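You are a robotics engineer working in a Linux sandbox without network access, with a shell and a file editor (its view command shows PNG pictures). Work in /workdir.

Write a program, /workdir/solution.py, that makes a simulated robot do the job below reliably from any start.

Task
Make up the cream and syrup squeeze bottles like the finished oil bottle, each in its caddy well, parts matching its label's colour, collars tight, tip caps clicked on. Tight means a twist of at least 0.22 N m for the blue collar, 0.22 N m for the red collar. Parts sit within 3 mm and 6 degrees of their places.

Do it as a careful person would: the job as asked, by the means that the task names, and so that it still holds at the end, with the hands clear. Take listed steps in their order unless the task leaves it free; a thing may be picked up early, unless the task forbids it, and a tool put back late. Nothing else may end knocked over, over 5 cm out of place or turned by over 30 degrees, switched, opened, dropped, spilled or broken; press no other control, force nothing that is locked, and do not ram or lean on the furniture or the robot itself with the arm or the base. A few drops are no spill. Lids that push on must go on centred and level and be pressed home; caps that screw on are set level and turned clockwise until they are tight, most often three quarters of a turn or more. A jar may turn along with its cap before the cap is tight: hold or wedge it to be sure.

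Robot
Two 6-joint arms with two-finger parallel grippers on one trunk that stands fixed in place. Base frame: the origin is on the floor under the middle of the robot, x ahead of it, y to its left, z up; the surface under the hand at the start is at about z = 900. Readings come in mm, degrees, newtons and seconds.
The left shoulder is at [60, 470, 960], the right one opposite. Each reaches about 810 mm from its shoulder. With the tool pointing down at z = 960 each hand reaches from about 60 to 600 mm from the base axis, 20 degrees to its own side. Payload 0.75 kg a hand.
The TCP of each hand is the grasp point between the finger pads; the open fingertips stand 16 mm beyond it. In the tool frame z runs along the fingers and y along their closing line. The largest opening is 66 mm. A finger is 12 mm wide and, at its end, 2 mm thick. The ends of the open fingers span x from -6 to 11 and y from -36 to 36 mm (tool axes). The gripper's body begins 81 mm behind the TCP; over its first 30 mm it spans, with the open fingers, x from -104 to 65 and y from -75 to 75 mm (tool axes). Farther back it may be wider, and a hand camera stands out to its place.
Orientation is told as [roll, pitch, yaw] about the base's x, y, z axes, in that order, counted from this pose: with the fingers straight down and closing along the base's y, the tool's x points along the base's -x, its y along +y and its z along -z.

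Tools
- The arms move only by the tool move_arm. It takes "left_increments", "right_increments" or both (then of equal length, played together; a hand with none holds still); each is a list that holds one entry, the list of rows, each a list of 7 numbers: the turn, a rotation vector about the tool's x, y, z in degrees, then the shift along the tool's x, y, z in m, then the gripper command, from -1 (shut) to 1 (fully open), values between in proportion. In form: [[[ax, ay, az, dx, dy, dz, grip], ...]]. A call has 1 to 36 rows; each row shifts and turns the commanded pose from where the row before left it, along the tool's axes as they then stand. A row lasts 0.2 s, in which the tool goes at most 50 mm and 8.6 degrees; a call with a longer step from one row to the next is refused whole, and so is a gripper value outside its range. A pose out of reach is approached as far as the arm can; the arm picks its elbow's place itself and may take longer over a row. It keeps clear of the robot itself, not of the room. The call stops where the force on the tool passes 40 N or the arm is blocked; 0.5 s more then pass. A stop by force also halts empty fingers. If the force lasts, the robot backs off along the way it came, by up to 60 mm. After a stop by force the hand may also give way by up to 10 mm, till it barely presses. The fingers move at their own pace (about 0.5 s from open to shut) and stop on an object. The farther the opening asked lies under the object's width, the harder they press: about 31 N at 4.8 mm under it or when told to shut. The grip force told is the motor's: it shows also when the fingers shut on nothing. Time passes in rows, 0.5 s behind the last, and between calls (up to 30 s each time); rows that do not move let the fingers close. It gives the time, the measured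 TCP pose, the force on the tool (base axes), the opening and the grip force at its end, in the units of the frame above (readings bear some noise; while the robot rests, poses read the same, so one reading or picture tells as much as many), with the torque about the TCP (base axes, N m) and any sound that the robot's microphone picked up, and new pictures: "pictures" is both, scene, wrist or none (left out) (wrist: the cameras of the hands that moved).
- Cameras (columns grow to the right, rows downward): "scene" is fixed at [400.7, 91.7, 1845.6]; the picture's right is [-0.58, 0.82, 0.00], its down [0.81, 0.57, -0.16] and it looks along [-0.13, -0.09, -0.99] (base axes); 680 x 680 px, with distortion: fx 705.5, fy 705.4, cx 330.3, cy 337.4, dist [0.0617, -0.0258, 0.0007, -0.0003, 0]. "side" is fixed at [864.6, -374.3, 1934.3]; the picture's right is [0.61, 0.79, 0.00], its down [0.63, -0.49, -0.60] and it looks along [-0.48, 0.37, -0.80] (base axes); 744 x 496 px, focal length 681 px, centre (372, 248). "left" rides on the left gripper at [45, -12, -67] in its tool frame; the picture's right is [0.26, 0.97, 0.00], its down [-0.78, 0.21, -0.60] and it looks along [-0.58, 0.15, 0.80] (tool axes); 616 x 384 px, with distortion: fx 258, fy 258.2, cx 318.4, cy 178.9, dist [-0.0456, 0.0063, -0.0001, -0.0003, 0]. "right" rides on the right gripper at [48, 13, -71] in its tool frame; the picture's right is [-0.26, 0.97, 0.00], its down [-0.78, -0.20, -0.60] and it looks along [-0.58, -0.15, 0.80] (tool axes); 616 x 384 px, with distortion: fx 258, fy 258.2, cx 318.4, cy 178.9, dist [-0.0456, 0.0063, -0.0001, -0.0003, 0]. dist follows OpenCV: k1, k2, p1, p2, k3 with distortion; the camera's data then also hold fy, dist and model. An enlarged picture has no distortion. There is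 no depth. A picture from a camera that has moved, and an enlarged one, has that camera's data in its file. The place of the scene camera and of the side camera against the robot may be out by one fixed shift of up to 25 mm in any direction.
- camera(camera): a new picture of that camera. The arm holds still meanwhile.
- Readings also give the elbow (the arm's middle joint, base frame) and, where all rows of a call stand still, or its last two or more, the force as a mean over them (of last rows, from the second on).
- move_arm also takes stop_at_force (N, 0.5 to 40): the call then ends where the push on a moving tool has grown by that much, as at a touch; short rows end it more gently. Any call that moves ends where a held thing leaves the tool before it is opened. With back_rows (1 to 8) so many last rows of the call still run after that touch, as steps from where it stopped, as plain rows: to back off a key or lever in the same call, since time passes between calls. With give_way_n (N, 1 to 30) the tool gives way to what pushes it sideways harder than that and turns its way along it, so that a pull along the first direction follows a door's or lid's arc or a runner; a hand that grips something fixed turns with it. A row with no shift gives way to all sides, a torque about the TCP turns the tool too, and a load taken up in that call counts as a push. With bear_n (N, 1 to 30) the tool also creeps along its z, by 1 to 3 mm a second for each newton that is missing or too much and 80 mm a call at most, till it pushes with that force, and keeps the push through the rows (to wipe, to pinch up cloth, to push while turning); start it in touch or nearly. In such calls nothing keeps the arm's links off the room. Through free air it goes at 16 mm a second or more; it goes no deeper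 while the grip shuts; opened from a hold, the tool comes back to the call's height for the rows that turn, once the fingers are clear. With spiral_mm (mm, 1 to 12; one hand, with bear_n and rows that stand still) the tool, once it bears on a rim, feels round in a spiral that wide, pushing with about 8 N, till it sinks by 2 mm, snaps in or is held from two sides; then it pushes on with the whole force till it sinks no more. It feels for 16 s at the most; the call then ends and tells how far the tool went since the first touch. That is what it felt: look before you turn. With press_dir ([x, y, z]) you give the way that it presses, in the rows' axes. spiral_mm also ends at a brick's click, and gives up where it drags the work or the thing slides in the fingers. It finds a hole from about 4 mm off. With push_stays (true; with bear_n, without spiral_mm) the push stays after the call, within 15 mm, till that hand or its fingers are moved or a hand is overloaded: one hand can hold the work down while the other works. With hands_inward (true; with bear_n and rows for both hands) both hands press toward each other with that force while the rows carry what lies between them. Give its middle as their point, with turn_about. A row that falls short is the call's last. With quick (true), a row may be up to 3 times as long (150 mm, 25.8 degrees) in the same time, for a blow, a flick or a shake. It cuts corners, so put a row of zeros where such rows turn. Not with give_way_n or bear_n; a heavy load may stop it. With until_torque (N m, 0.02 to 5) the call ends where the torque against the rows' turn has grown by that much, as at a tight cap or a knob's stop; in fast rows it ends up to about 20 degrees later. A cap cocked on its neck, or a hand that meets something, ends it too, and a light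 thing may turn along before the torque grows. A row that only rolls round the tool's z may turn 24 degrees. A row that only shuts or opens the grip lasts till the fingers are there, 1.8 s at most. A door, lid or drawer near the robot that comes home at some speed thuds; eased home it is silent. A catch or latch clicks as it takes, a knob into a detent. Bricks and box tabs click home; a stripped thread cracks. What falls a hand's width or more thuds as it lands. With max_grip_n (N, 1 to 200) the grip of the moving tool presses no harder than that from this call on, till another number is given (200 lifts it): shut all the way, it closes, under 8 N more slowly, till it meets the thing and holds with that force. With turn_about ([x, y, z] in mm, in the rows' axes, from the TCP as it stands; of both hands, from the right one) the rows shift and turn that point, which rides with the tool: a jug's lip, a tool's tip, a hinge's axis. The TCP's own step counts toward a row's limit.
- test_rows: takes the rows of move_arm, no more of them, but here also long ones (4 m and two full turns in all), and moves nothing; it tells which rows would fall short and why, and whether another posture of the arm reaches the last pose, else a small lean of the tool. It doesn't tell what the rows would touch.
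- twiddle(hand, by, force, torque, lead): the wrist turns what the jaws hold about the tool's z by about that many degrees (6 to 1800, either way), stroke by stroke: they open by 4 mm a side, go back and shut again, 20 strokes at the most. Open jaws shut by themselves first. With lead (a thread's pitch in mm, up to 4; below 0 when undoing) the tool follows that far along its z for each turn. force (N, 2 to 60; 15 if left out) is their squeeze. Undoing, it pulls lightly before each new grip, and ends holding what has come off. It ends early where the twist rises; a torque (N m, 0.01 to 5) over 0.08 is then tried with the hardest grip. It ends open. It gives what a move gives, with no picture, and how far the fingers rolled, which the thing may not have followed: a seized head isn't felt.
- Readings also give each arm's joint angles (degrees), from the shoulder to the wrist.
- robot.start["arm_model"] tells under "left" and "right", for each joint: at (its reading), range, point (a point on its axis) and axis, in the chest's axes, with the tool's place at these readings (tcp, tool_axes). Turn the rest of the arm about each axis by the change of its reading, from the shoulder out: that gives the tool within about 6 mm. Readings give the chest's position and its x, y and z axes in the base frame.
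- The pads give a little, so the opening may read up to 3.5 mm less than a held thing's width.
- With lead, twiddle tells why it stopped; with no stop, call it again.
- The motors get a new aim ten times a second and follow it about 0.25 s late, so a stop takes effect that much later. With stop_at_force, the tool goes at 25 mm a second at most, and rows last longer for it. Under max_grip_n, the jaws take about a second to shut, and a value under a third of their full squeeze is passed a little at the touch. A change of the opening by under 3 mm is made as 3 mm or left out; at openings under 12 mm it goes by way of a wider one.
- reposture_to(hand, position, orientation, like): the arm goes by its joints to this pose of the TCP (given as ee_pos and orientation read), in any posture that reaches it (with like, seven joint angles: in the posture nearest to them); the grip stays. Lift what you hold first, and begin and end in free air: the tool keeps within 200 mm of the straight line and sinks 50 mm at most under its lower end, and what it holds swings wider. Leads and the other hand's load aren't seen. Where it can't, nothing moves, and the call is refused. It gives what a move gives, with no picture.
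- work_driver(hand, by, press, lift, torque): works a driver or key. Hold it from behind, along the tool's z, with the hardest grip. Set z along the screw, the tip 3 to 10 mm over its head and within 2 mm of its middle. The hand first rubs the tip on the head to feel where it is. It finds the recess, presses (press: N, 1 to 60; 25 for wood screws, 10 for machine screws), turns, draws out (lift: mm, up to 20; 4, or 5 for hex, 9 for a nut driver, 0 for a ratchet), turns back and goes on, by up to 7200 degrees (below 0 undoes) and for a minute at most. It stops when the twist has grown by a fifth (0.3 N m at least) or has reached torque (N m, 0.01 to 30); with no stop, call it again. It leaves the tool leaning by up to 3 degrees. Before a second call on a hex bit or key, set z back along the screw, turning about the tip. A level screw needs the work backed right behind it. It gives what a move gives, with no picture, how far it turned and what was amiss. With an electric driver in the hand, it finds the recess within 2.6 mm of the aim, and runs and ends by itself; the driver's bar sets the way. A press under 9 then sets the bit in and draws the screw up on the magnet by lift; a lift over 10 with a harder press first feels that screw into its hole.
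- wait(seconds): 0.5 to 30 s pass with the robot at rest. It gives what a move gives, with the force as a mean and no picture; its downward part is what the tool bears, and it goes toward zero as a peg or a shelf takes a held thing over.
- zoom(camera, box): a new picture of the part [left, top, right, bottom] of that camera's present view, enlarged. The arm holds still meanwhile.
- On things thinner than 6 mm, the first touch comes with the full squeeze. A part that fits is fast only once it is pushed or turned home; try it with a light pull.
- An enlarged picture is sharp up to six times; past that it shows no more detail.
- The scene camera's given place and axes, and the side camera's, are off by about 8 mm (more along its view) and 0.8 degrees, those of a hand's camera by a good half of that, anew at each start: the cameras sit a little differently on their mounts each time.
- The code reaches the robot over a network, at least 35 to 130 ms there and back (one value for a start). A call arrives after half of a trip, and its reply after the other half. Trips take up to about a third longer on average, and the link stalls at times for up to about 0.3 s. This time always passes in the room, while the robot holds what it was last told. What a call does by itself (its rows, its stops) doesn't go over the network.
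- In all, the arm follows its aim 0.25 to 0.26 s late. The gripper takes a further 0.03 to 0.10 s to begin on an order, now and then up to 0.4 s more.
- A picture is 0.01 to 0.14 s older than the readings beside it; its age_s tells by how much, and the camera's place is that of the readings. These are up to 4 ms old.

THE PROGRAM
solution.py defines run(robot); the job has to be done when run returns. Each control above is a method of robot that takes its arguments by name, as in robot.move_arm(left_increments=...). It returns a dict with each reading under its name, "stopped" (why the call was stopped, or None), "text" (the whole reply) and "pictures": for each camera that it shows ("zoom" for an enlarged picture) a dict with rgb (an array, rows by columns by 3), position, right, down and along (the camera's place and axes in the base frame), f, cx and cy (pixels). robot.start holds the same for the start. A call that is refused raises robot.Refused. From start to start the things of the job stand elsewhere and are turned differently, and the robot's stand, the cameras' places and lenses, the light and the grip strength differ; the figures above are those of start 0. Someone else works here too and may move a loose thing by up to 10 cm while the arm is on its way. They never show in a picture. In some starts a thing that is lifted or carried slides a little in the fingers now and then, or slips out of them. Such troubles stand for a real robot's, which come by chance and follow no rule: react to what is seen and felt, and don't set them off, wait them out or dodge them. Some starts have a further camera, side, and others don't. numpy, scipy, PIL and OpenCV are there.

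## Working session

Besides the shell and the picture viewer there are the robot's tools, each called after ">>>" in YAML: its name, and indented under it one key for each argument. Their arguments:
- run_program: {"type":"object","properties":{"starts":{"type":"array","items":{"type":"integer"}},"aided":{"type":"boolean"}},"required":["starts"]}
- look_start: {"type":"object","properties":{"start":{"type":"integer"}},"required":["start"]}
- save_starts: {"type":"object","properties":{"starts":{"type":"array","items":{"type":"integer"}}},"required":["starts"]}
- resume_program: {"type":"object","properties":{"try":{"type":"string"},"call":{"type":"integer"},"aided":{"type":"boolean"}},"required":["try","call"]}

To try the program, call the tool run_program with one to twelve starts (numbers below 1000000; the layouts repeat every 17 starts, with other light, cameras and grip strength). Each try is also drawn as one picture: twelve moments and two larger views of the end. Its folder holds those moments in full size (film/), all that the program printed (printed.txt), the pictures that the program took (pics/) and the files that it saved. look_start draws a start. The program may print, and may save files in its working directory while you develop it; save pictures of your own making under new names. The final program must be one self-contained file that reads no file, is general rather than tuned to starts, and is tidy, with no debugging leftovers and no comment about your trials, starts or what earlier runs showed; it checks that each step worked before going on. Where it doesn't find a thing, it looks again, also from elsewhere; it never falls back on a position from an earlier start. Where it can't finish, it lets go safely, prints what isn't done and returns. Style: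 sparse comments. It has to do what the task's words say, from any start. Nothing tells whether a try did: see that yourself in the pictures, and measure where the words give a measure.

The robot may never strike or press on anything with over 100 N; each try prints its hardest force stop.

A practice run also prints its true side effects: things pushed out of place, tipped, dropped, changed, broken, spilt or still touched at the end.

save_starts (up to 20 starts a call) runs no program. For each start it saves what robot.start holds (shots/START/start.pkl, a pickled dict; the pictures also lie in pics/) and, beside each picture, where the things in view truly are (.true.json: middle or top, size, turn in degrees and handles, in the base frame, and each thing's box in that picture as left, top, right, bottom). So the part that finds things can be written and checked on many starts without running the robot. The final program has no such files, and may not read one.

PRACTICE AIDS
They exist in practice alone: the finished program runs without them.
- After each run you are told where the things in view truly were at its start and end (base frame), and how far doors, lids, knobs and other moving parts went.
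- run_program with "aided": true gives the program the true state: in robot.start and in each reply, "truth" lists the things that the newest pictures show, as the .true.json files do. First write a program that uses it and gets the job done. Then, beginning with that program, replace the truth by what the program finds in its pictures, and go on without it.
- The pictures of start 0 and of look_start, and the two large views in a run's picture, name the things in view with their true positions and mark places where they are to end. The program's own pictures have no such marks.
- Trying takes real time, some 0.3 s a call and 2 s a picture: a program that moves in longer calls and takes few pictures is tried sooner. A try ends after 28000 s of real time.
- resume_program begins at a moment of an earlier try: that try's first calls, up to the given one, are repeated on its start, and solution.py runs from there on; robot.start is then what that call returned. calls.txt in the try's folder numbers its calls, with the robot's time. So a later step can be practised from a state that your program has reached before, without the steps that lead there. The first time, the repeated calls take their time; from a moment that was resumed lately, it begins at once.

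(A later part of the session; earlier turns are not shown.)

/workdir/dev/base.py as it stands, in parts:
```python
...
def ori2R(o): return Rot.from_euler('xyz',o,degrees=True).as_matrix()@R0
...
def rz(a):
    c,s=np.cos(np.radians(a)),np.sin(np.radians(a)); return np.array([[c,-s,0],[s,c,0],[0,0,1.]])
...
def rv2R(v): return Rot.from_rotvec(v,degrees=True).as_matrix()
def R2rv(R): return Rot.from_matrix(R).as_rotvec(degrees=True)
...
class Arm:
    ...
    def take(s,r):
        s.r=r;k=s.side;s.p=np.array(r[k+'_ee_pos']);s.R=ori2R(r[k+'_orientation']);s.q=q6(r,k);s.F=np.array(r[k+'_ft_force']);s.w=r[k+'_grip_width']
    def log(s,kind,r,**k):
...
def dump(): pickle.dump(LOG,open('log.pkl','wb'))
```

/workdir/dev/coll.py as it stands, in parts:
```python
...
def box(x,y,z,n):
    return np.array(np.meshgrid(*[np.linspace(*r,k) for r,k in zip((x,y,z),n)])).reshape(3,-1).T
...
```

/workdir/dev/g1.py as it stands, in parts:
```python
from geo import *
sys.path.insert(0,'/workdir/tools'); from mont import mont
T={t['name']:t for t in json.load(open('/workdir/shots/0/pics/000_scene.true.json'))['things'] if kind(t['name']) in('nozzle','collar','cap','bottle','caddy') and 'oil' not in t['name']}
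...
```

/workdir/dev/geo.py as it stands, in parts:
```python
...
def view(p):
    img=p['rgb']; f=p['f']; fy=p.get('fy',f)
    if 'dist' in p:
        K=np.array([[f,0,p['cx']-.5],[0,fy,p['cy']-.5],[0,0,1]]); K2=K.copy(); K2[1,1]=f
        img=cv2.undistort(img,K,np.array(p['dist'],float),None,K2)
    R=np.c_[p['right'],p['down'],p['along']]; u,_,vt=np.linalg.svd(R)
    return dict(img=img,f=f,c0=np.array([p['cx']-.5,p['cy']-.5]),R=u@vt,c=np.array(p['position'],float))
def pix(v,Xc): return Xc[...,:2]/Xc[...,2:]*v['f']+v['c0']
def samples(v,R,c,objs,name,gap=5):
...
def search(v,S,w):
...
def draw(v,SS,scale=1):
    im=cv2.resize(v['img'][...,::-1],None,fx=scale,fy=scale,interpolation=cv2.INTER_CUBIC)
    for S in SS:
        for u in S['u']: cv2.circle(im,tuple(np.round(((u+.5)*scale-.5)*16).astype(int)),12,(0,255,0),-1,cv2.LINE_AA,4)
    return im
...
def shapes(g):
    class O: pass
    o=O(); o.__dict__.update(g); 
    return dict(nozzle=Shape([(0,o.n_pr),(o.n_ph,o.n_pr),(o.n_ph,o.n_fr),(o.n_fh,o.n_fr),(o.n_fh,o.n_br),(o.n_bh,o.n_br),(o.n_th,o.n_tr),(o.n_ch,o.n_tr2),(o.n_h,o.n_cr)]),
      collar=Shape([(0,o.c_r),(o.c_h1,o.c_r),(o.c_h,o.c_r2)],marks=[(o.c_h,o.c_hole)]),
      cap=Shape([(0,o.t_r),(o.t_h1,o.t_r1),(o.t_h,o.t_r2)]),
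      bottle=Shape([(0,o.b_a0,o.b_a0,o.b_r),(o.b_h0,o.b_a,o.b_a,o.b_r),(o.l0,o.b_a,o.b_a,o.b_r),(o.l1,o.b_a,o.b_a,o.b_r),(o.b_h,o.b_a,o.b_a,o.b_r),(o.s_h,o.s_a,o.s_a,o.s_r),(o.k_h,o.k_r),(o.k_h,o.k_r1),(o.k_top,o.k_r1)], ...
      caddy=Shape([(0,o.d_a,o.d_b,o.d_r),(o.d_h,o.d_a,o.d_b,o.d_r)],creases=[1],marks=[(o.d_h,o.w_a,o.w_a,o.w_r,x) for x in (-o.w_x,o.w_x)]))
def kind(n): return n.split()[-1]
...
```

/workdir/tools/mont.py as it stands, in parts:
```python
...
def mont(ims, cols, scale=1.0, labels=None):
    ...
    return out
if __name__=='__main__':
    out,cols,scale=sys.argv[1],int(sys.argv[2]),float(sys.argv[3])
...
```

>>> run_program:
  starts: [0,3,12,16]
  aided: true

```text
start 0: the program ran to its end; ended at 309 s after 302 calls; force stops 0; side effects: none; picture: runs/004_start0/film.png
truly, at the start (base frame, mm): stone caddy middle [427.0, 89.0, 918.0], turned -88.0 degrees; cream squeeze bottle middle [511.0, 235.0, 962.0], turned -95.0 degrees; blue nozzle middle [326.0, 41.0, 925.0], turned -17.0 degrees; syrup squeeze bottle middle [525.0, 105.0, 962.0], turned 109.0 degrees; red nozzle middle [312.0, -114.0, 925.0], turned 118.0 degrees; blue collar middle [383.0, 305.0, 908.0], turned -10.0 degrees; blue tip cap middle [427.0, -110.0, 909.0], turned 159.0 degrees; red collar middle [330.0, -53.0, 908.0], turned -76.0 degrees; red tip cap middle [319.0, 187.0, 909.0], turned -82.0 degrees; finished oil bottle middle [465.0, 342.0, 985.0], turned -96.0 degrees; top baking cabinet drawer middle [477.0, -170.0, 779.0], slid to 0.0 (shut 0.0, open 475.0); mug middle [660.0, 140.0, 947.0], turned 110.0 degrees
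truly, at the end (base frame, mm): stone caddy middle [427.0, 89.0, 918.0], turned -88.0 degrees; cream squeeze bottle middle [511.0, 235.0, 962.0], turned -95.0 degrees; blue nozzle middle [326.0, 41.0, 925.0], turned -17.0 degrees; syrup squeeze bottle middle [525.0, 105.0, 962.0], turned 109.0 degrees; red nozzle middle [312.0, -114.0, 925.0], turned 118.0 degrees; blue collar middle [383.0, 305.0, 908.0], turned -10.0 degrees; blue tip cap middle [427.0, -110.0, 909.0], turned 159.0 degrees; red collar middle [330.0, -53.0, 908.0], turned -76.0 degrees; red tip cap middle [319.0, 187.0, 909.0], turned -82.0 degrees; finished oil bottle middle [465.0, 342.0, 985.0], turned -96.0 degrees; steel vanilla cup middle [615.0, 482.0, 953.0], turned -90.0 degrees
truly, parts that move: top baking cabinet drawer slides from 0 (shut) to 475 (open) mm: 0 at the start, 0 to 0 on the way, 0 at the end; dial turns from 0 (shut) to 355 (open) degrees: 0 at the start, 0 to 0 on the way, 0 at the end; second baking cabinet drawer slides from 0 (shut) to 475 (open) mm: 0 at the start, 0 to 0 on the way, 0 at the end; toaster oven door turns from 0 (shut) to 88 (open) degrees: -0 at the start, -0 to -0 on the way, -0 at the end

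start 3: the program ran to its end; ended at 273 s after 292 calls; force stops 0; side effects: none; picture: runs/004_start3/film.png
truly, at the start (base frame, mm): stone caddy middle [508.0, -30.0, 918.0], turned -79.0 degrees; cream squeeze bottle middle [349.0, 113.0, 962.0], turned 77.0 degrees; blue nozzle middle [351.0, 10.0, 925.0], turned -125.0 degrees; syrup squeeze bottle middle [385.0, -163.0, 962.0], turned 38.0 degrees; red nozzle middle [453.0, -235.0, 925.0], turned -83.0 degrees; blue collar middle [379.0, 199.0, 908.0], turned 52.0 degrees; blue tip cap middle [406.0, 50.0, 909.0], turned 78.0 degrees; red collar middle [395.0, -366.0, 908.0], turned -121.0 degrees; red tip cap middle [410.0, -66.0, 909.0], turned 117.0 degrees; finished oil bottle middle [515.0, 192.0, 985.0], turned -96.0 degrees
truly, at the end (base frame, mm): stone caddy middle [508.0, -30.0, 918.0], turned -79.0 degrees; cream squeeze bottle middle [349.0, 113.0, 962.0], turned 77.0 degrees; blue nozzle middle [351.0, 10.0, 925.0], turned -125.0 degrees; syrup squeeze bottle middle [385.0, -163.0, 962.0], turned 38.0 degrees; red nozzle middle [453.0, -235.0, 925.0], turned -83.0 degrees; blue collar middle [379.0, 199.0, 908.0], turned 52.0 degrees; blue tip cap middle [406.0, 50.0, 909.0], turned 78.0 degrees; red collar middle [395.0, -366.0, 908.0], turned -121.0 degrees; red tip cap middle [410.0, -66.0, 909.0], turned 117.0 degrees; finished oil bottle middle [515.0, 192.0, 985.0], turned -96.0 degrees
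truly, parts that move: top baking cabinet drawer slides from 0 (shut) to 475 (open) mm: 0 at the start, 0 to 0 on the way, 0 at the end; toaster oven door turns from 0 (shut) to 88 (open) degrees: -0 at the start, -0 to -0 on the way, -0 at the end; second baking cabinet drawer slides from 0 (shut) to 475 (open) mm: 0 at the start, 0 to 0 on the way, 0 at the end

start 12: the program ran to its end; ended at 291 s after 295 calls; force stops 0; side effects: none; picture: runs/004_start12/film.png
truly, at the start (base frame, mm): stone caddy middle [422.0, -1.0, 918.0], turned 172.0 degrees; cream squeeze bottle middle [517.0, 103.0, 962.0], turned -84.0 degrees; blue nozzle middle [337.0, 204.0, 925.0], turned 115.0 degrees; syrup squeeze bottle middle [421.0, -217.0, 962.0], turned -176.0 degrees; red nozzle middle [295.0, -176.0, 925.0], turned -57.0 degrees; blue collar middle [361.0, 136.0, 908.0], turned -66.0 degrees; blue tip cap middle [414.0, 97.0, 909.0], turned 113.0 degrees; red collar middle [454.0, -140.0, 908.0], turned 141.0 degrees; red tip cap middle [317.0, -262.0, 909.0], turned 8.0 degrees; finished oil bottle middle [465.0, 242.0, 985.0], turned -96.0 degrees; top baking cabinet drawer middle [477.0, -270.0, 779.0], slid to 0.0 (shut 0.0, open 475.0); tongs middle [686.0, -70.0, 915.0], turned 0.0 degrees; mug middle [660.0, 40.0, 947.0], turned 110.0 degrees
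truly, at the end (base frame, mm): stone caddy middle [422.0, -1.0, 918.0], turned 172.0 degrees; cream squeeze bottle middle [517.0, 103.0, 962.0], turned -84.0 degrees; blue nozzle middle [337.0, 204.0, 925.0], turned 115.0 degrees; syrup squeeze bottle middle [421.0, -217.0, 962.0], turned -176.0 degrees; red nozzle middle [295.0, -176.0, 925.0], turned -57.0 degrees; blue collar middle [361.0, 136.0, 908.0], turned -66.0 degrees; blue tip cap middle [414.0, 97.0, 909.0], turned 113.0 degrees; red collar middle [454.0, -140.0, 908.0], turned 141.0 degrees; red tip cap middle [317.0, -262.0, 909.0], turned 8.0 degrees; finished oil bottle middle [465.0, 242.0, 985.0], turned -96.0 degrees; steel vanilla cup middle [615.0, 382.0, 953.0], turned -90.0 degrees; cinnamon stick middle [603.0, 537.0, 942.0], turned -148.0 degrees
truly, parts that move: top baking cabinet drawer slides from 0 (shut) to 475 (open) mm: 0 at the start, 0 to 0 on the way, 0 at the end; toaster oven door turns from 0 (shut) to 88 (open) degrees: -0 at the start, -0 to -0 on the way, -0 at the end; toaster oven temperature dial turns from 0 (shut) to 270 (open) degrees: 0 at the start, 0 to 0 on the way, 0 at the end; toaster oven timer dial turns from 0 (shut) to 270 (open) degrees: 0 at the start, 0 to 0 on the way, 0 at the end; second baking cabinet drawer slides from 0 (shut) to 475 (open) mm: 0 at the start, 0 to 0 on the way, 0 at the end

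start 16: the program ran to its end; ended at 308 s after 289 calls; force stops 0; side effects: none; picture: runs/004_start16/film.png
truly, at the start (base frame, mm): stone caddy middle [449.0, 52.0, 918.0], turned -72.0 degrees; cream squeeze bottle middle [305.0, -17.0, 962.0], turned 110.0 degrees; blue nozzle middle [342.0, 77.0, 925.0], turned -91.0 degrees; syrup squeeze bottle middle [340.0, -190.0, 962.0], turned -92.0 degrees; red nozzle middle [386.0, -90.0, 925.0], turned -8.0 degrees; blue collar middle [321.0, 322.0, 908.0], turned 109.0 degrees; blue tip cap middle [295.0, 45.0, 909.0], turned 6.0 degrees; red collar middle [352.0, 209.0, 908.0], turned -101.0 degrees; red tip cap middle [481.0, -146.0, 909.0], turned 50.0 degrees; finished oil bottle middle [465.0, 292.0, 985.0], turned -96.0 degrees; top baking cabinet drawer middle [477.0, -220.0, 779.0], slid to 0.0 (shut 0.0, open 475.0); mug middle [660.0, 90.0, 947.0], turned 110.0 degrees
truly, at the end (base frame, mm): stone caddy middle [449.0, 52.0, 918.0], turned -72.0 degrees; cream squeeze bottle middle [305.0, -17.0, 962.0], turned 110.0 degrees; blue nozzle middle [342.0, 77.0, 925.0], turned -91.0 degrees; syrup squeeze bottle middle [340.0, -190.0, 962.0], turned -92.0 degrees; red nozzle middle [386.0, -90.0, 925.0], turned -8.0 degrees; blue collar middle [321.0, 322.0, 908.0], turned 109.0 degrees; blue tip cap middle [295.0, 45.0, 909.0], turned 6.0 degrees; red collar middle [352.0, 209.0, 908.0], turned -101.0 degrees; red tip cap middle [481.0, -146.0, 909.0], turned 50.0 degrees; finished oil bottle middle [465.0, 292.0, 985.0], turned -96.0 degrees; steel vanilla cup middle [615.0, 432.0, 953.0], turned -90.0 degrees
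truly, parts that move: top baking cabinet drawer slides from 0 (shut) to 475 (open) mm: 0 at the start, 0 to 0 on the way, 0 at the end; dial turns from 0 (shut) to 355 (open) degrees: 0 at the start, 0 to 0 on the way, 0 at the end; toaster oven door turns from 0 (shut) to 88 (open) degrees: -0 at the start, -0 to -0 on the way, -0 at the end; second baking cabinet drawer slides from 0 (shut) to 475 (open) mm: 0 at the start, 0 to 0 on the way, 0 at the end; toaster oven timer dial turns from 0 (shut) to 270 (open) degrees: 0 at the start, 0 to 0 on the way, 0 at the end
```

```bash
cd /workdir; du -sh runs/*; df -h . | tail -1
```

```text
8.8M	runs/002_start0
27M	runs/003_start0
133M	runs/004_start0
126M	runs/004_start12
118M	runs/004_start16
120M	runs/004_start3
/dev/vda        252G  2.0G   80G   3% /
```

```bash
cd /workdir; cat > dev/g2.py <<'E'
from coll import *
sys.path.insert(0,'/workdir/tools'); from mont import mont
def colours(v):
    if 'red' in v: return
    l=np.log(cv2.GaussianBlur(v['img'].astype(np.float32),(0,0),0.6)+12); a=l[...,0]-l[...,1]; b=l[...,2]-l[...,1]
    v['red']=np.clip((a+0.6*b-0.15)/0.3,0,1)*np.clip((a-0.3)/0.2,0,1); v['blue']=np.clip((b-a-0.05)/0.35,0,1)*np.clip((b-0.03)/0.12,0,1)
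def fingermask(v,side,p,R,w,grow=10):
    m=np.zeros(v['img'].shape[:2],np.uint8)
    for s in(-1,1):
        P=np.concatenate([box((x0,x1),(s*w/2,s*(w/2+t)),(z,z),(2,2,1)) for z,x0,x1,t in [(16,-6,11,3),(-10,-14,19,13),(-28,-21,25,20),(-48,-28,32,22),(-65,-26,20,24)]])
        X=(P@R.T+p-v['c'])@v['R']; X[:,2]=np.maximum(X[:,2],3)
        cv2.fillConvexPoly(m,cv2.convexHull(np.clip(pix(v,X),-2e4,2e4).astype(np.int32)),1)
    return cv2.distanceTransform(1-m,cv2.DIST_L2,3)<grow*v['f']/258
def colour_of(n): return 'red' if 'red' in n or 'syrup' in n else 'blue' if 'blue' in n or 'cream' in n else None
def silhouette(v,R,c,o,secs=None,pad=0):
    sh,Ro,to=o; X=(sh.V@Ro.T+to-c)@R
    if X[...,2].min()<10: return None
    U=pix(v,X); H,W=v['img'].shape[:2]; m=np.zeros((H,W),np.uint8)
    for k in (secs or range(len(U)-1)): cv2.fillConvexPoly(m,cv2.convexHull(np.round(U[k:k+2].reshape(-1,2)*8).astype(np.int32)),1,cv2.LINE_8,3)
    return m
def coarse(v,objs,span=8,shift=0):
    colours(v); R,c=v['R'],v['c']; pts=[]; rng=np.random.default_rng(0)
    for n,o in objs.items():
        col=colour_of(n)
        if not col: continue
        m=silhouette(v,R,c,o,[2] if kind(n)=='bottle' else None)
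        if m is None: continue
        out=cv2.dilate(m,np.ones((9,9),np.uint8))-m
        if 'hide' in v: m=m*~v['hide']
        if m.sum()<15: continue
        for mm,sg in((m,1),(out,-1)):
            y,x=np.nonzero(mm); k=rng.choice(len(x),40); pts.append(np.c_[x[k],y[k],np.full(40,sg),np.full(40,col=='red'),np.full(40,np.linalg.norm(o[2]-c))])
    if not pts: return R,c,0
    pts=np.concatenate(pts); X=np.c_[(pts[:,:2]-v['c0'])/v['f'],np.ones(len(pts))]; X=X/np.linalg.norm(X,axis=1)[:,None]*pts[:,4:]
    H,W=v['img'].shape[:2]; mean=np.zeros(6); sd=np.array([span/2.]*3+[8.]*3)
    for it in range(14):
        maps=np.stack([cv2.GaussianBlur(v[k],(0,0),max(0.7,5*0.75**it)) for k in('blue','red')])
        x=mean+sd*rng.standard_normal((1500 if it==0 else 400,6)) if it==0 else rng.multivariate_normal(mean,cov,400)
        U=np.round(pix(v,np.einsum('kni,kij->knj',X[None]-x[:,None,3:],rv2R(x[:,:3])))).astype(int)
        ok=(U[...,0]>=0)&(U[...,0]<W)&(U[...,1]>=0)&(U[...,1]<H)
        sc=(maps[pts[:,3].astype(int),np.clip(U[...,1],0,H-1),np.clip(U[...,0],0,W-1)]*ok*np.where(pts[:,2]>0,1,-0.7)).sum(1)/(len(pts)/2)-0.004*((x/sd)**2).sum(1)
        k=np.argsort(-sc)[:25]; mean=x[k].mean(0); cov=np.cov(x[k].T)*1.5+np.diag(sd**2)*0.02*0.7**it
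    return R@rv2R(mean[:3]),c+R@mean[3:],sc.max()
def sub(S,k): return {a:(b[k] if a!='name' else b) for a,b in S.items()}
def match(v,R,c,objs,w,gap=5):
    SS=[]
    for n in objs:
        if n not in v.get('use',objs): continue
        S=samples(v,R,c,objs,n,gap)
        if not S or not len(S['u']): continue
        if 'hide' in v: S=sub(S,~v['hide'][S['u'][:,1].astype(int),S['u'][:,0].astype(int)])
        if len(S['u'])<4: continue
        off,ok=search(v,S,w); S['m']=S['u']+S['n']*off[:,None]; SS.append(sub(S,ok))
    return SS
def resid(v,R,c,objs,S):
    sh,Ro,to=objs[S['name']]; A,B=sh.all[S['E'][:,0]],sh.all[S['E'][:,1]]; P=A+(B-A)*S['fr'][:,None]
    return ((pix(v,(P@Ro.T+to-c)@R)-S['m'])*S['n']).sum(1)
def refine(vs,R,c,objs,ws=(5,3,2,2)):
    for w in ws:
        M=[(v,match(v,R,c,objs,w*np.sqrt(v['f']/vs[0]['f']))) for v in vs]
        def f(x): return np.concatenate([resid(v,R@rv2R(x[:3]),c+x[3:],objs,S) for v,SS in M for S in SS]+[x/[3,3,3,10,10,10]*0.3])
        r=least_squares(f,np.zeros(6),loss='cauchy',f_scale=w/5); R,c=R@rv2R(r.x[:3]),c+r.x[3:]
    return R,c,M,r
def things(tr,g=G):
    sh=shapes(g); return {n:(sh[kind(n)],rz(t['yaw']),np.array([*t['centre'][:2],900.])) for n,t in tr.items() if kind(n) in sh and 'oil' not in n}
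def groups(run):
    L=pickle.load(open(run+'/log.pkl','rb')); out=[]
    for i,l in enumerate(L):
        if l['kind'] not in('cam','zoom'): continue
        name=list(l['pics'])[0]; v=view(l['pics'][name])
        if l['kind']=='cam': out.append(dict(cam=name,vs=[],l=l,prev=[x for x in L[:i] if x['kind']=='move' and x['side']==l['side']][-2:]))
        g=out[-1]
        if g['cam'] in SIGN:
            s=g['cam']; st=l['state']; v['hide']=fingermask(v,s,np.array(st[s+'_ee_pos']),ori2R(st[s+'_orientation']),st[s+'_grip_width'])
        g['vs'].append(v)
    return out
if __name__=='__main__':
    res={}
    for s in (0,3,12,16):
        run=f'/workdir/runs/004_start{s}'; tr=pickle.load(open(run+'/truth.pkl','rb')); objs=things(tr); ims=[]; res[s]=[]
        for g in groups(run)[2:]:
            v=g['vs'][0]; R,c,sc=coarse(v,objs,8 if g['cam'] in SIGN else 2)
            R,c,M,r=refine(g['vs'],R,c,objs); res[s].append((R,c))
            if s==0: print(g['cam'],'%.2f'%sc,R2rv(R@v['R'].T),c-v['c'],len(r.fun),'%.2f'%np.median(abs(r.fun)))
            ims.append(draw(M[-1][0],M[-1][1]))
        cv2.imwrite(f'/workdir/view/fit{s}.png',mont([i[:384,:616] for i in ims[:9]],3,0.85))
    pickle.dump(res,open('/workdir/dev/res.pkl','wb'))
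E
cd dev; time python3 g2.py
```

```text
scene 0.58 [-1.09 -0.04 -1.17] [-2.4  -5.5  -8.94] 2333 0.83
side 0.61 [-0.94 -0.16  0.07] [-16.18  12.42  -7.47] 2693 0.93
left 0.74 [ 4.27 -2.24 -2.01] [ 3.48 11.54  9.63] 343 0.50
left 0.82 [ 2.58 -4.98 -2.11] [-9.7  14.43 -0.61] 452 0.43
left 0.57 [ 4.37 -1.69 -0.8 ] [ 0.31  7.85 12.98] 615 0.38
left 0.83 [ 4.46  0.11 -3.41] [-10.08  13.05   3.65] 617 0.42
left 0.66 [ 4.   -1.46 -3.99] [-2.86 16.47 -4.19] 359 0.36
left 0.74 [ 4.51 -2.43 -2.79] [-8.05 12.87 -1.  ] 713 0.51
left 0.80 [ 1.77 -4.11 -2.98] [-13.88  -2.79  -0.41] 1107 0.60
left 0.70 [ 4.7  -1.44 -1.56] [ 0.09 10.93 10.81] 536 0.32
left 0.80 [ 4.13 -2.58 -2.62] [ 0.42 13.78  5.6 ] 328 0.41
left 0.67 [ 3.32 -2.84 -1.44] [-9.21  7.05  6.78] 436 0.50
left 0.77 [ 5.   -1.83  0.32] [-0.53  1.29 15.04] 702 0.35
left 0.71 [ 2.73 -3.65 -1.89] [-10.34   4.96   3.61] 572 0.43
left 0.82 [ 4.41 -1.59 -3.04] [-13.28   9.25   1.92] 457 0.39
left 0.68 [ 3.93 -1.9  -2.07] [-8.69  9.52  6.27] 734 0.44
left 0.76 [ 4.32 -2.9  -2.77] [-4.25 12.24  5.38] 569 0.49
left 0.77 [ 3.75 -3.1  -1.86] [-6.25 13.6   1.96] 1342 0.51
left 0.71 [ 4.78 -1.27 -3.26] [ 4.63 20.45  3.43] 527 0.29
left 0.65 [ 5.82 -1.22 -1.07] [ 3.05 -0.6  17.94] 532 0.65
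left 0.85 [ 3.12 -2.97 -3.3 ] [-12.4    8.09  -1.28] 875 0.43
left 0.72 [ 4.41 -1.62 -3.01] [ 5.55 11.83  9.22] 563 0.46
left 0.83 [ 3.55 -3.53 -1.56] [-7.53  9.46  3.55] 1042 0.50
left 0.77 [ 4.75 -2.47 -0.56] [ 6.94  7.16 11.39] 616 0.51
right 0.64 [ 1.43  2.81 -1.78] [5.11 2.77 2.89] 461 0.49
right 0.63 [ 1.24  2.91 -1.91] [4.42 1.96 4.68] 247 0.47
right 0.60 [ 1.98  2.06 -2.43] [4.75 0.48 1.46] 314 0.33
right 0.62 [ 1.05  1.84 -0.91] [ 6.7  -5.76 -1.24] 823 0.39
right 0.63 [ 1.27  2.2  -2.21] [6.15 0.66 1.23] 557 0.48
right 0.70 [ 0.64  1.56 -2.09] [  4.94 -11.13   1.8 ] 487 0.37
right 0.71 [ 1.07  2.6  -2.47] [ 4.79 -4.56  2.91] 803 0.50
right 0.68 [ 1.29  2.74 -1.78] [ 8.34 -3.95  1.28] 733 0.53
right 0.62 [ 1.98  2.5  -2.06] [7.18 0.31 2.84] 1306 0.46
right 0.77 [ 1.11  2.41 -2.42] [ 6.68 -3.31  0.98] 838 0.52
right 0.83 [ 0.37  2.3  -1.93] [ 4.61 -7.67  3.88] 576 0.36
right 0.72 [ 1.81  2.5  -1.7 ] [ 7.88 -1.48  0.96] 546 0.47
right 0.67 [ 0.42  0.14 -2.73] [-1.6  -0.57  3.74] 415 0.70
right 0.66 [ 1.24  2.68 -1.69] [6.29 0.59 0.43] 632 0.52
right 0.63 [ 1.45  2.07 -1.95] [ 4.3   1.59 -0.06] 353 0.40
right 0.55 [ 2.03  2.28 -1.98] [7.18 1.35 3.72] 630 0.32
right 0.67 [ 1.14  2.94 -1.91] [ 9.51 -2.26  1.04] 953 0.39
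right 0.65 [ 1.2   2.95 -1.57] [6.58 0.12 2.48] 828 0.43
right 0.80 [ 1.14  1.48 -2.37] [ 6.04 -6.31 -1.22] 896 0.50
right 0.65 [ 0.1  -0.26 -4.35] [-6.2   3.45  0.97] 487 0.64
right 0.58 [ 2.38  1.99 -1.96] [6.49 1.62 4.01] 545 0.34
right 0.69 [ 1.03  3.02 -1.54] [ 7.8  -0.89  1.39] 636 0.38
real	6m48.939s
user	6m48.251s
sys	0m3.126s
```

View /workdir/view/fit0.png

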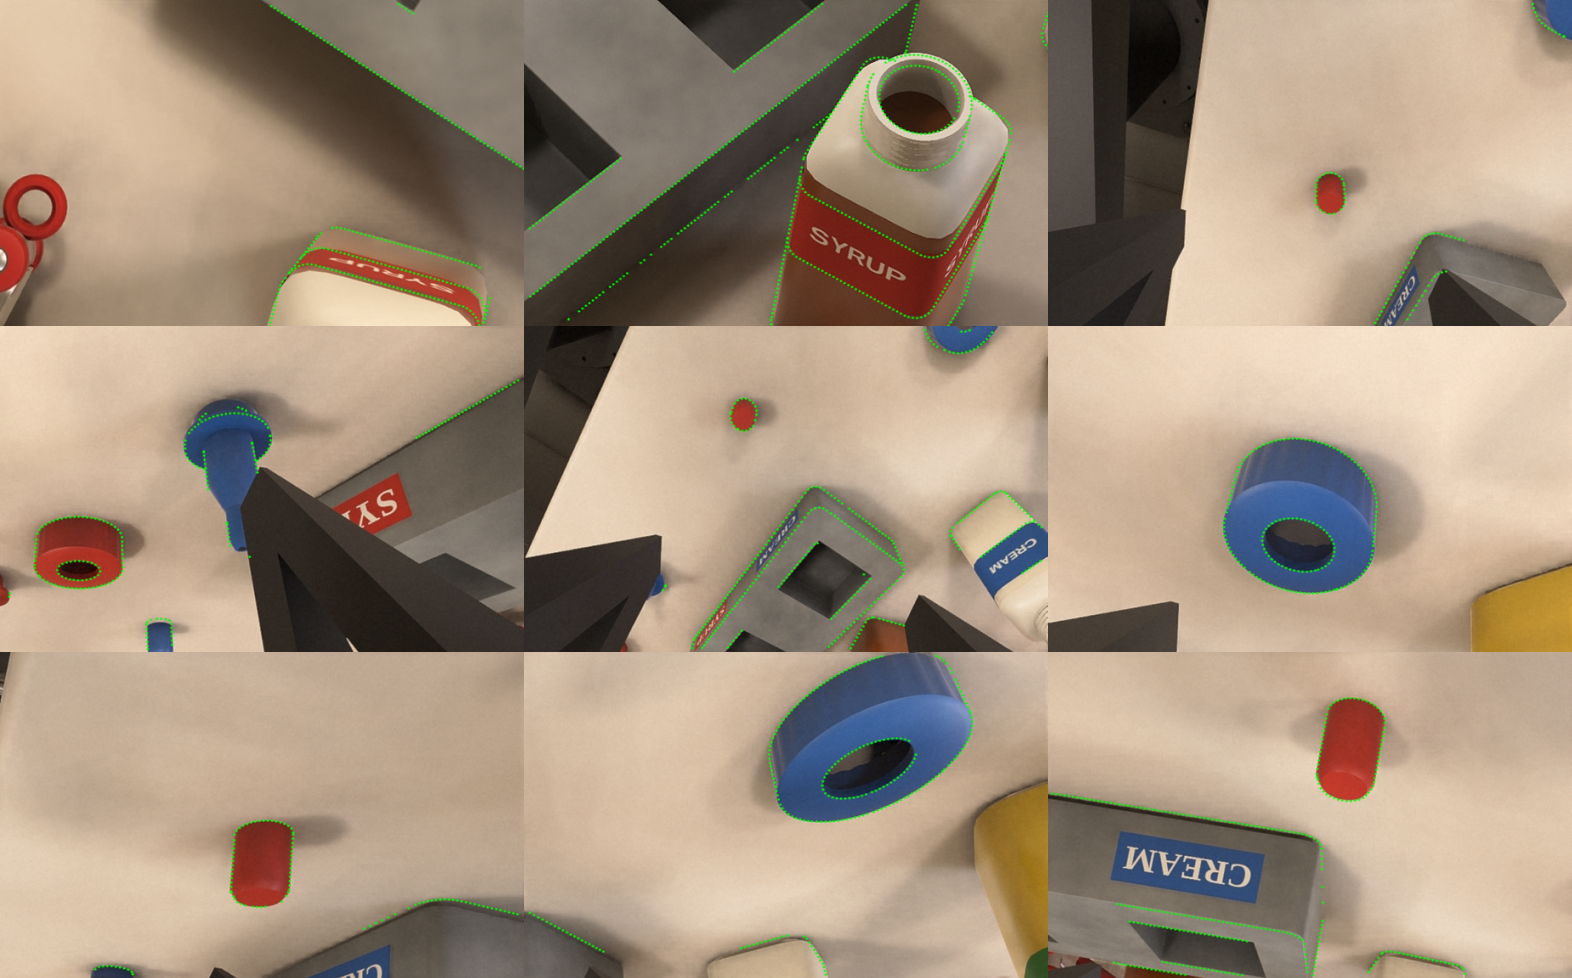

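```bash
cd /workdir/dev; cat > g3.py <<'E'
from g2 import *
import geo
res=pickle.load(open('res.pkl','rb'))
g=dict(G); 
if os.path.exists('G.json'): g.update(json.load(open('G.json')))
keys=[k for k in g if k not in('w_r',)]
starts=[int(a) for a in sys.argv[2:]]
D={}
for s in starts:
    run=f'/workdir/runs/004_start{s}'; tr=pickle.load(open(run+'/truth.pkl','rb')); gs=groups(run)[2:]
    names=list(things(tr)); D[s]=dict(tr=tr,gs=gs,names=names,d=np.zeros((len(names),3)),poses=list(res[s]))
fixed=pickle.load(open('st.pkl','rb')) if os.path.exists('st.pkl') else {}
for s in starts:
    if s in fixed: D[s]['d'],D[s]['poses']=fixed[s]
def objs_of(d,g):
    o=things(d['tr'],g); return {n:(o[n][0],rz(x[2])@o[n][1],o[n][2]+[x[0],x[1],0]) for n,x in zip(d['names'],d['d'])}
for w in eval(sys.argv[1]):
    sh=shapes(g); dV={k:np.stack([(shapes({**g,q:g[q]+.01})[k].all-sh[k].all)/.01 for q in keys],-1) for k in sh}
    ng=len(keys); n=ng+sum(3*len(d['names']) for d in D.values()); H=np.zeros((n,n)); b=np.zeros(n); back=[]; o0=ng; allr=[]
    for s,d in D.items():
        objs=objs_of(d,g); d['o0']=o0
        for gi,(gr,(R,c)) in enumerate(zip(d['gs'],d['poses'])):
            Js=[];rs=[]
            for v in gr['vs']:
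                for S in match(v,R,c,objs,w*np.sqrt(v['f']/gr['vs'][0]['f']),7):
                    shp,Ro,to=objs[S['name']]; fr=S['fr'][:,None]; P=shp.all[S['E'][:,0]]*(1-fr)+shp.all[S['E'][:,1]]*fr
                    dv=dV[kind(S['name'])]; dP=dv[S['E'][:,0]]*(1-fr[...,None])+dv[S['E'][:,1]]*fr[...,None]
                    Xw=P@Ro.T+to; X=(Xw-c)@R; r=((pix(v,X)-S['m'])*S['n']).sum(1)
                    gx=np.c_[S['n'],-(S['n']*X[:,:2]).sum(1)/X[:,2]]*v['f']/X[:,2:]; gw=gx@R.T
                    J=np.zeros((len(r),n+6)); J[:,:ng]=np.einsum('ni,nik->nk',gw@Ro,dP); k=o0+3*d['names'].index(S['name'])
                    J[:,k:k+2]=gw[:,:2]; J[:,k+2]=np.radians(np.cross(Xw-to,gw)[:,2]) if kind(S['name']) in('bottle','caddy') else 0
                    J[:,n:n+3]=-np.radians(np.cross(X,gx)); J[:,n+3:]=-gw
                    wt=1/np.sqrt(1+(r/(w/4))**2)/0.5/3; Js.append(J*wt[:,None]); rs.append(r*wt); allr.append(r)
            J=np.concatenate(Js); r=np.concatenate(rs); A=J.T@J; a=J.T@r; C=np.linalg.inv(A[n:,n:]+np.diag([.1]*3+[.01]*3))
            H+=A[:n,:n]-A[:n,n:]@C@A[n:,:n]; b+=a[:n]-A[:n,n:]@C@a[n:]; back.append((d,gi,C,A[n:,:n],a[n:]))
        k=np.arange(o0,o0+d['d'].size); H[k,k]+=1/0.3**2; b[k]+=d['d'].ravel()/0.3**2; o0+=d['d'].size
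    k=np.arange(ng); H[k,k]+=1; x=-np.linalg.solve(H,b); sd=np.sqrt(np.diag(np.linalg.inv(H)))
    for i,q in enumerate(keys): g[q]+=x[i]
    for d in D.values(): d['d']=d['d']+x[d['o0']:d['o0']+d['d'].size].reshape(-1,3)
    for d,gi,C,B,a in back:
        y=-C@(a+B@x); R,c=d['poses'][gi]; d['poses'][gi]=(R@rv2R(y[:3]),c+y[3:])
    print(w,'med',np.median(abs(np.concatenate(allr))),flush=True)
print(' '.join(f'{q}={g[q]:.2f}({sd[i]:.2f})' for i,q in enumerate(keys)))
json.dump(g,open('G.json','w')); fixed.update({s:(d['d'],d['poses']) for s,d in D.items()}); pickle.dump(fixed,open('st.pkl','wb'))
for s,d in D.items(): print(d['d'].T)
E
time python3 g3.py "[5,4,4,3,3,2,2]" 0 12
```

```text
5 med 0.6639376318833848
4 med 0.41038550995282264
4 med 0.3268491687436032
3 med 0.2818631976842798
3 med 0.2671030312776507
2 med 0.25378097593779136
2 med 0.24735842907206718
n_pr=10.05(0.04) n_ph=8.47(0.05) n_fr=14.09(0.02) n_fh=10.64(0.06) n_br=7.98(0.02) n_bh=25.05(0.13) n_tr=3.35(0.04) n_th=36.54(0.16) n_tr2=3.33(0.04) n_ch=46.35(0.21) n_cr=2.17(0.09) n_h=49.53(0.11) c_r=19.32(0.02) c_h1=14.68(0.05) c_r2=17.80(0.14) c_h=15.60(0.04) c_hole=9.07(0.02) t_r=7.43(0.03) t_r1=7.39(0.03) t_h1=15.47(0.13) t_r2=5.98(0.13) t_h=17.73(0.12) b_a=23.55(0.02) b_r=9.41(0.07) b_h0=2.54(0.09) b_a0=21.47(0.09) l0=51.15(0.06) l1=87.13(0.07) b_h=95.65(0.14) s_a=21.72(0.13) s_r=13.37(0.45) s_h=102.19(0.26) k_r=14.39(0.04) k_h=108.10(0.09) k_top=123.29(0.09) k_in=11.59(0.03) k_r1=14.48(0.02) d_a=91.79(0.05) d_b=41.85(0.02) d_r=5.68(0.10) d_h=35.09(0.03) w_a=24.35(0.02) w_x=47.99(0.03)
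[[ 0.15 -0.25 -0.34  0.    0.16  0.02 -0.37  0.5   0.13]
 [ 0.1   0.35  0.34 -0.34  0.4   0.11 -0.42 -0.53 -0.01]
 [ 0.13 -0.3   0.    0.23  0.    0.    0.    0.    0.  ]]
[[-0.07 -0.15  0.06  0.1   0.33  0.15 -0.04 -0.49  0.1 ]
 [ 0.19 -0.05  0.18 -0.06  0.03 -0.18  0.02 -0.13 -0.  ]
 [-0.35 -0.23  0.    0.4   0.    0.    0.    0.    0.  ]]
real	1m17.295s
user	2m13.718s
sys	0m2.498s
```

```bash
cd /workdir/dev; cat > g4.py <<'E'
from g2 import *
g=json.load(open('G.json')); st=pickle.load(open('st.pkl','rb')); c={}
for s in st:
    run=f'/workdir/runs/004_start{s}'; tr=pickle.load(open(run+'/truth.pkl','rb')); o=things(tr,g)
    objs={n:(o[n][0],rz(x[2])@o[n][1],o[n][2]+[x[0],x[1],0]) for n,x in zip(o,st[s][0])}
    for gr,(R,cc) in zip(groups(run)[2:],st[s][1]):
        for v in gr['vs'][1:]:
            for n,ob in objs.items():
                for tag,z in ((kind(n),ob[0].secs[-1,0]-14),)+((('foot',5),) if kind(n)=='bottle' else ()):
                    X=(ob[2]+[0,0,z]-cc)@R; u=pix(v,X)
                    if X[2]>0 and 90<u[0]<520 and 70<u[1]<310 and not ('hide' in v and v['hide'][int(u[1]),int(u[0])]): c.setdefault(tag,[]).append((v['f']/X[2],v,R,cc,objs,u,n))
ims=[]
for tag,ks in (('bottle',(0,1,2,3)),('foot',(0,)),('caddy',(0,1)),('nozzle',(0,)),('collar',(0,))):
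    L=sorted(c[tag],key=lambda x:-x[0])
    for k in ks:
        sc,v,R,cc,objs,u,n=L[k]; z=max(1,round(8/sc)) if tag!='caddy' else 1; im=draw(v,[samples(v,R,cc,objs,n,9/z)],z); 
        x=int(np.clip(u[0]*z-260,0,im.shape[1]-520)); y=int(np.clip(u[1]*z-190,0,im.shape[0]-380)); ims.append(im[y:y+380,x:x+520])
cv2.imwrite('/workdir/view/a.png',mont(ims,3))
E
python3 g4.py
```

```text
(no output)
```

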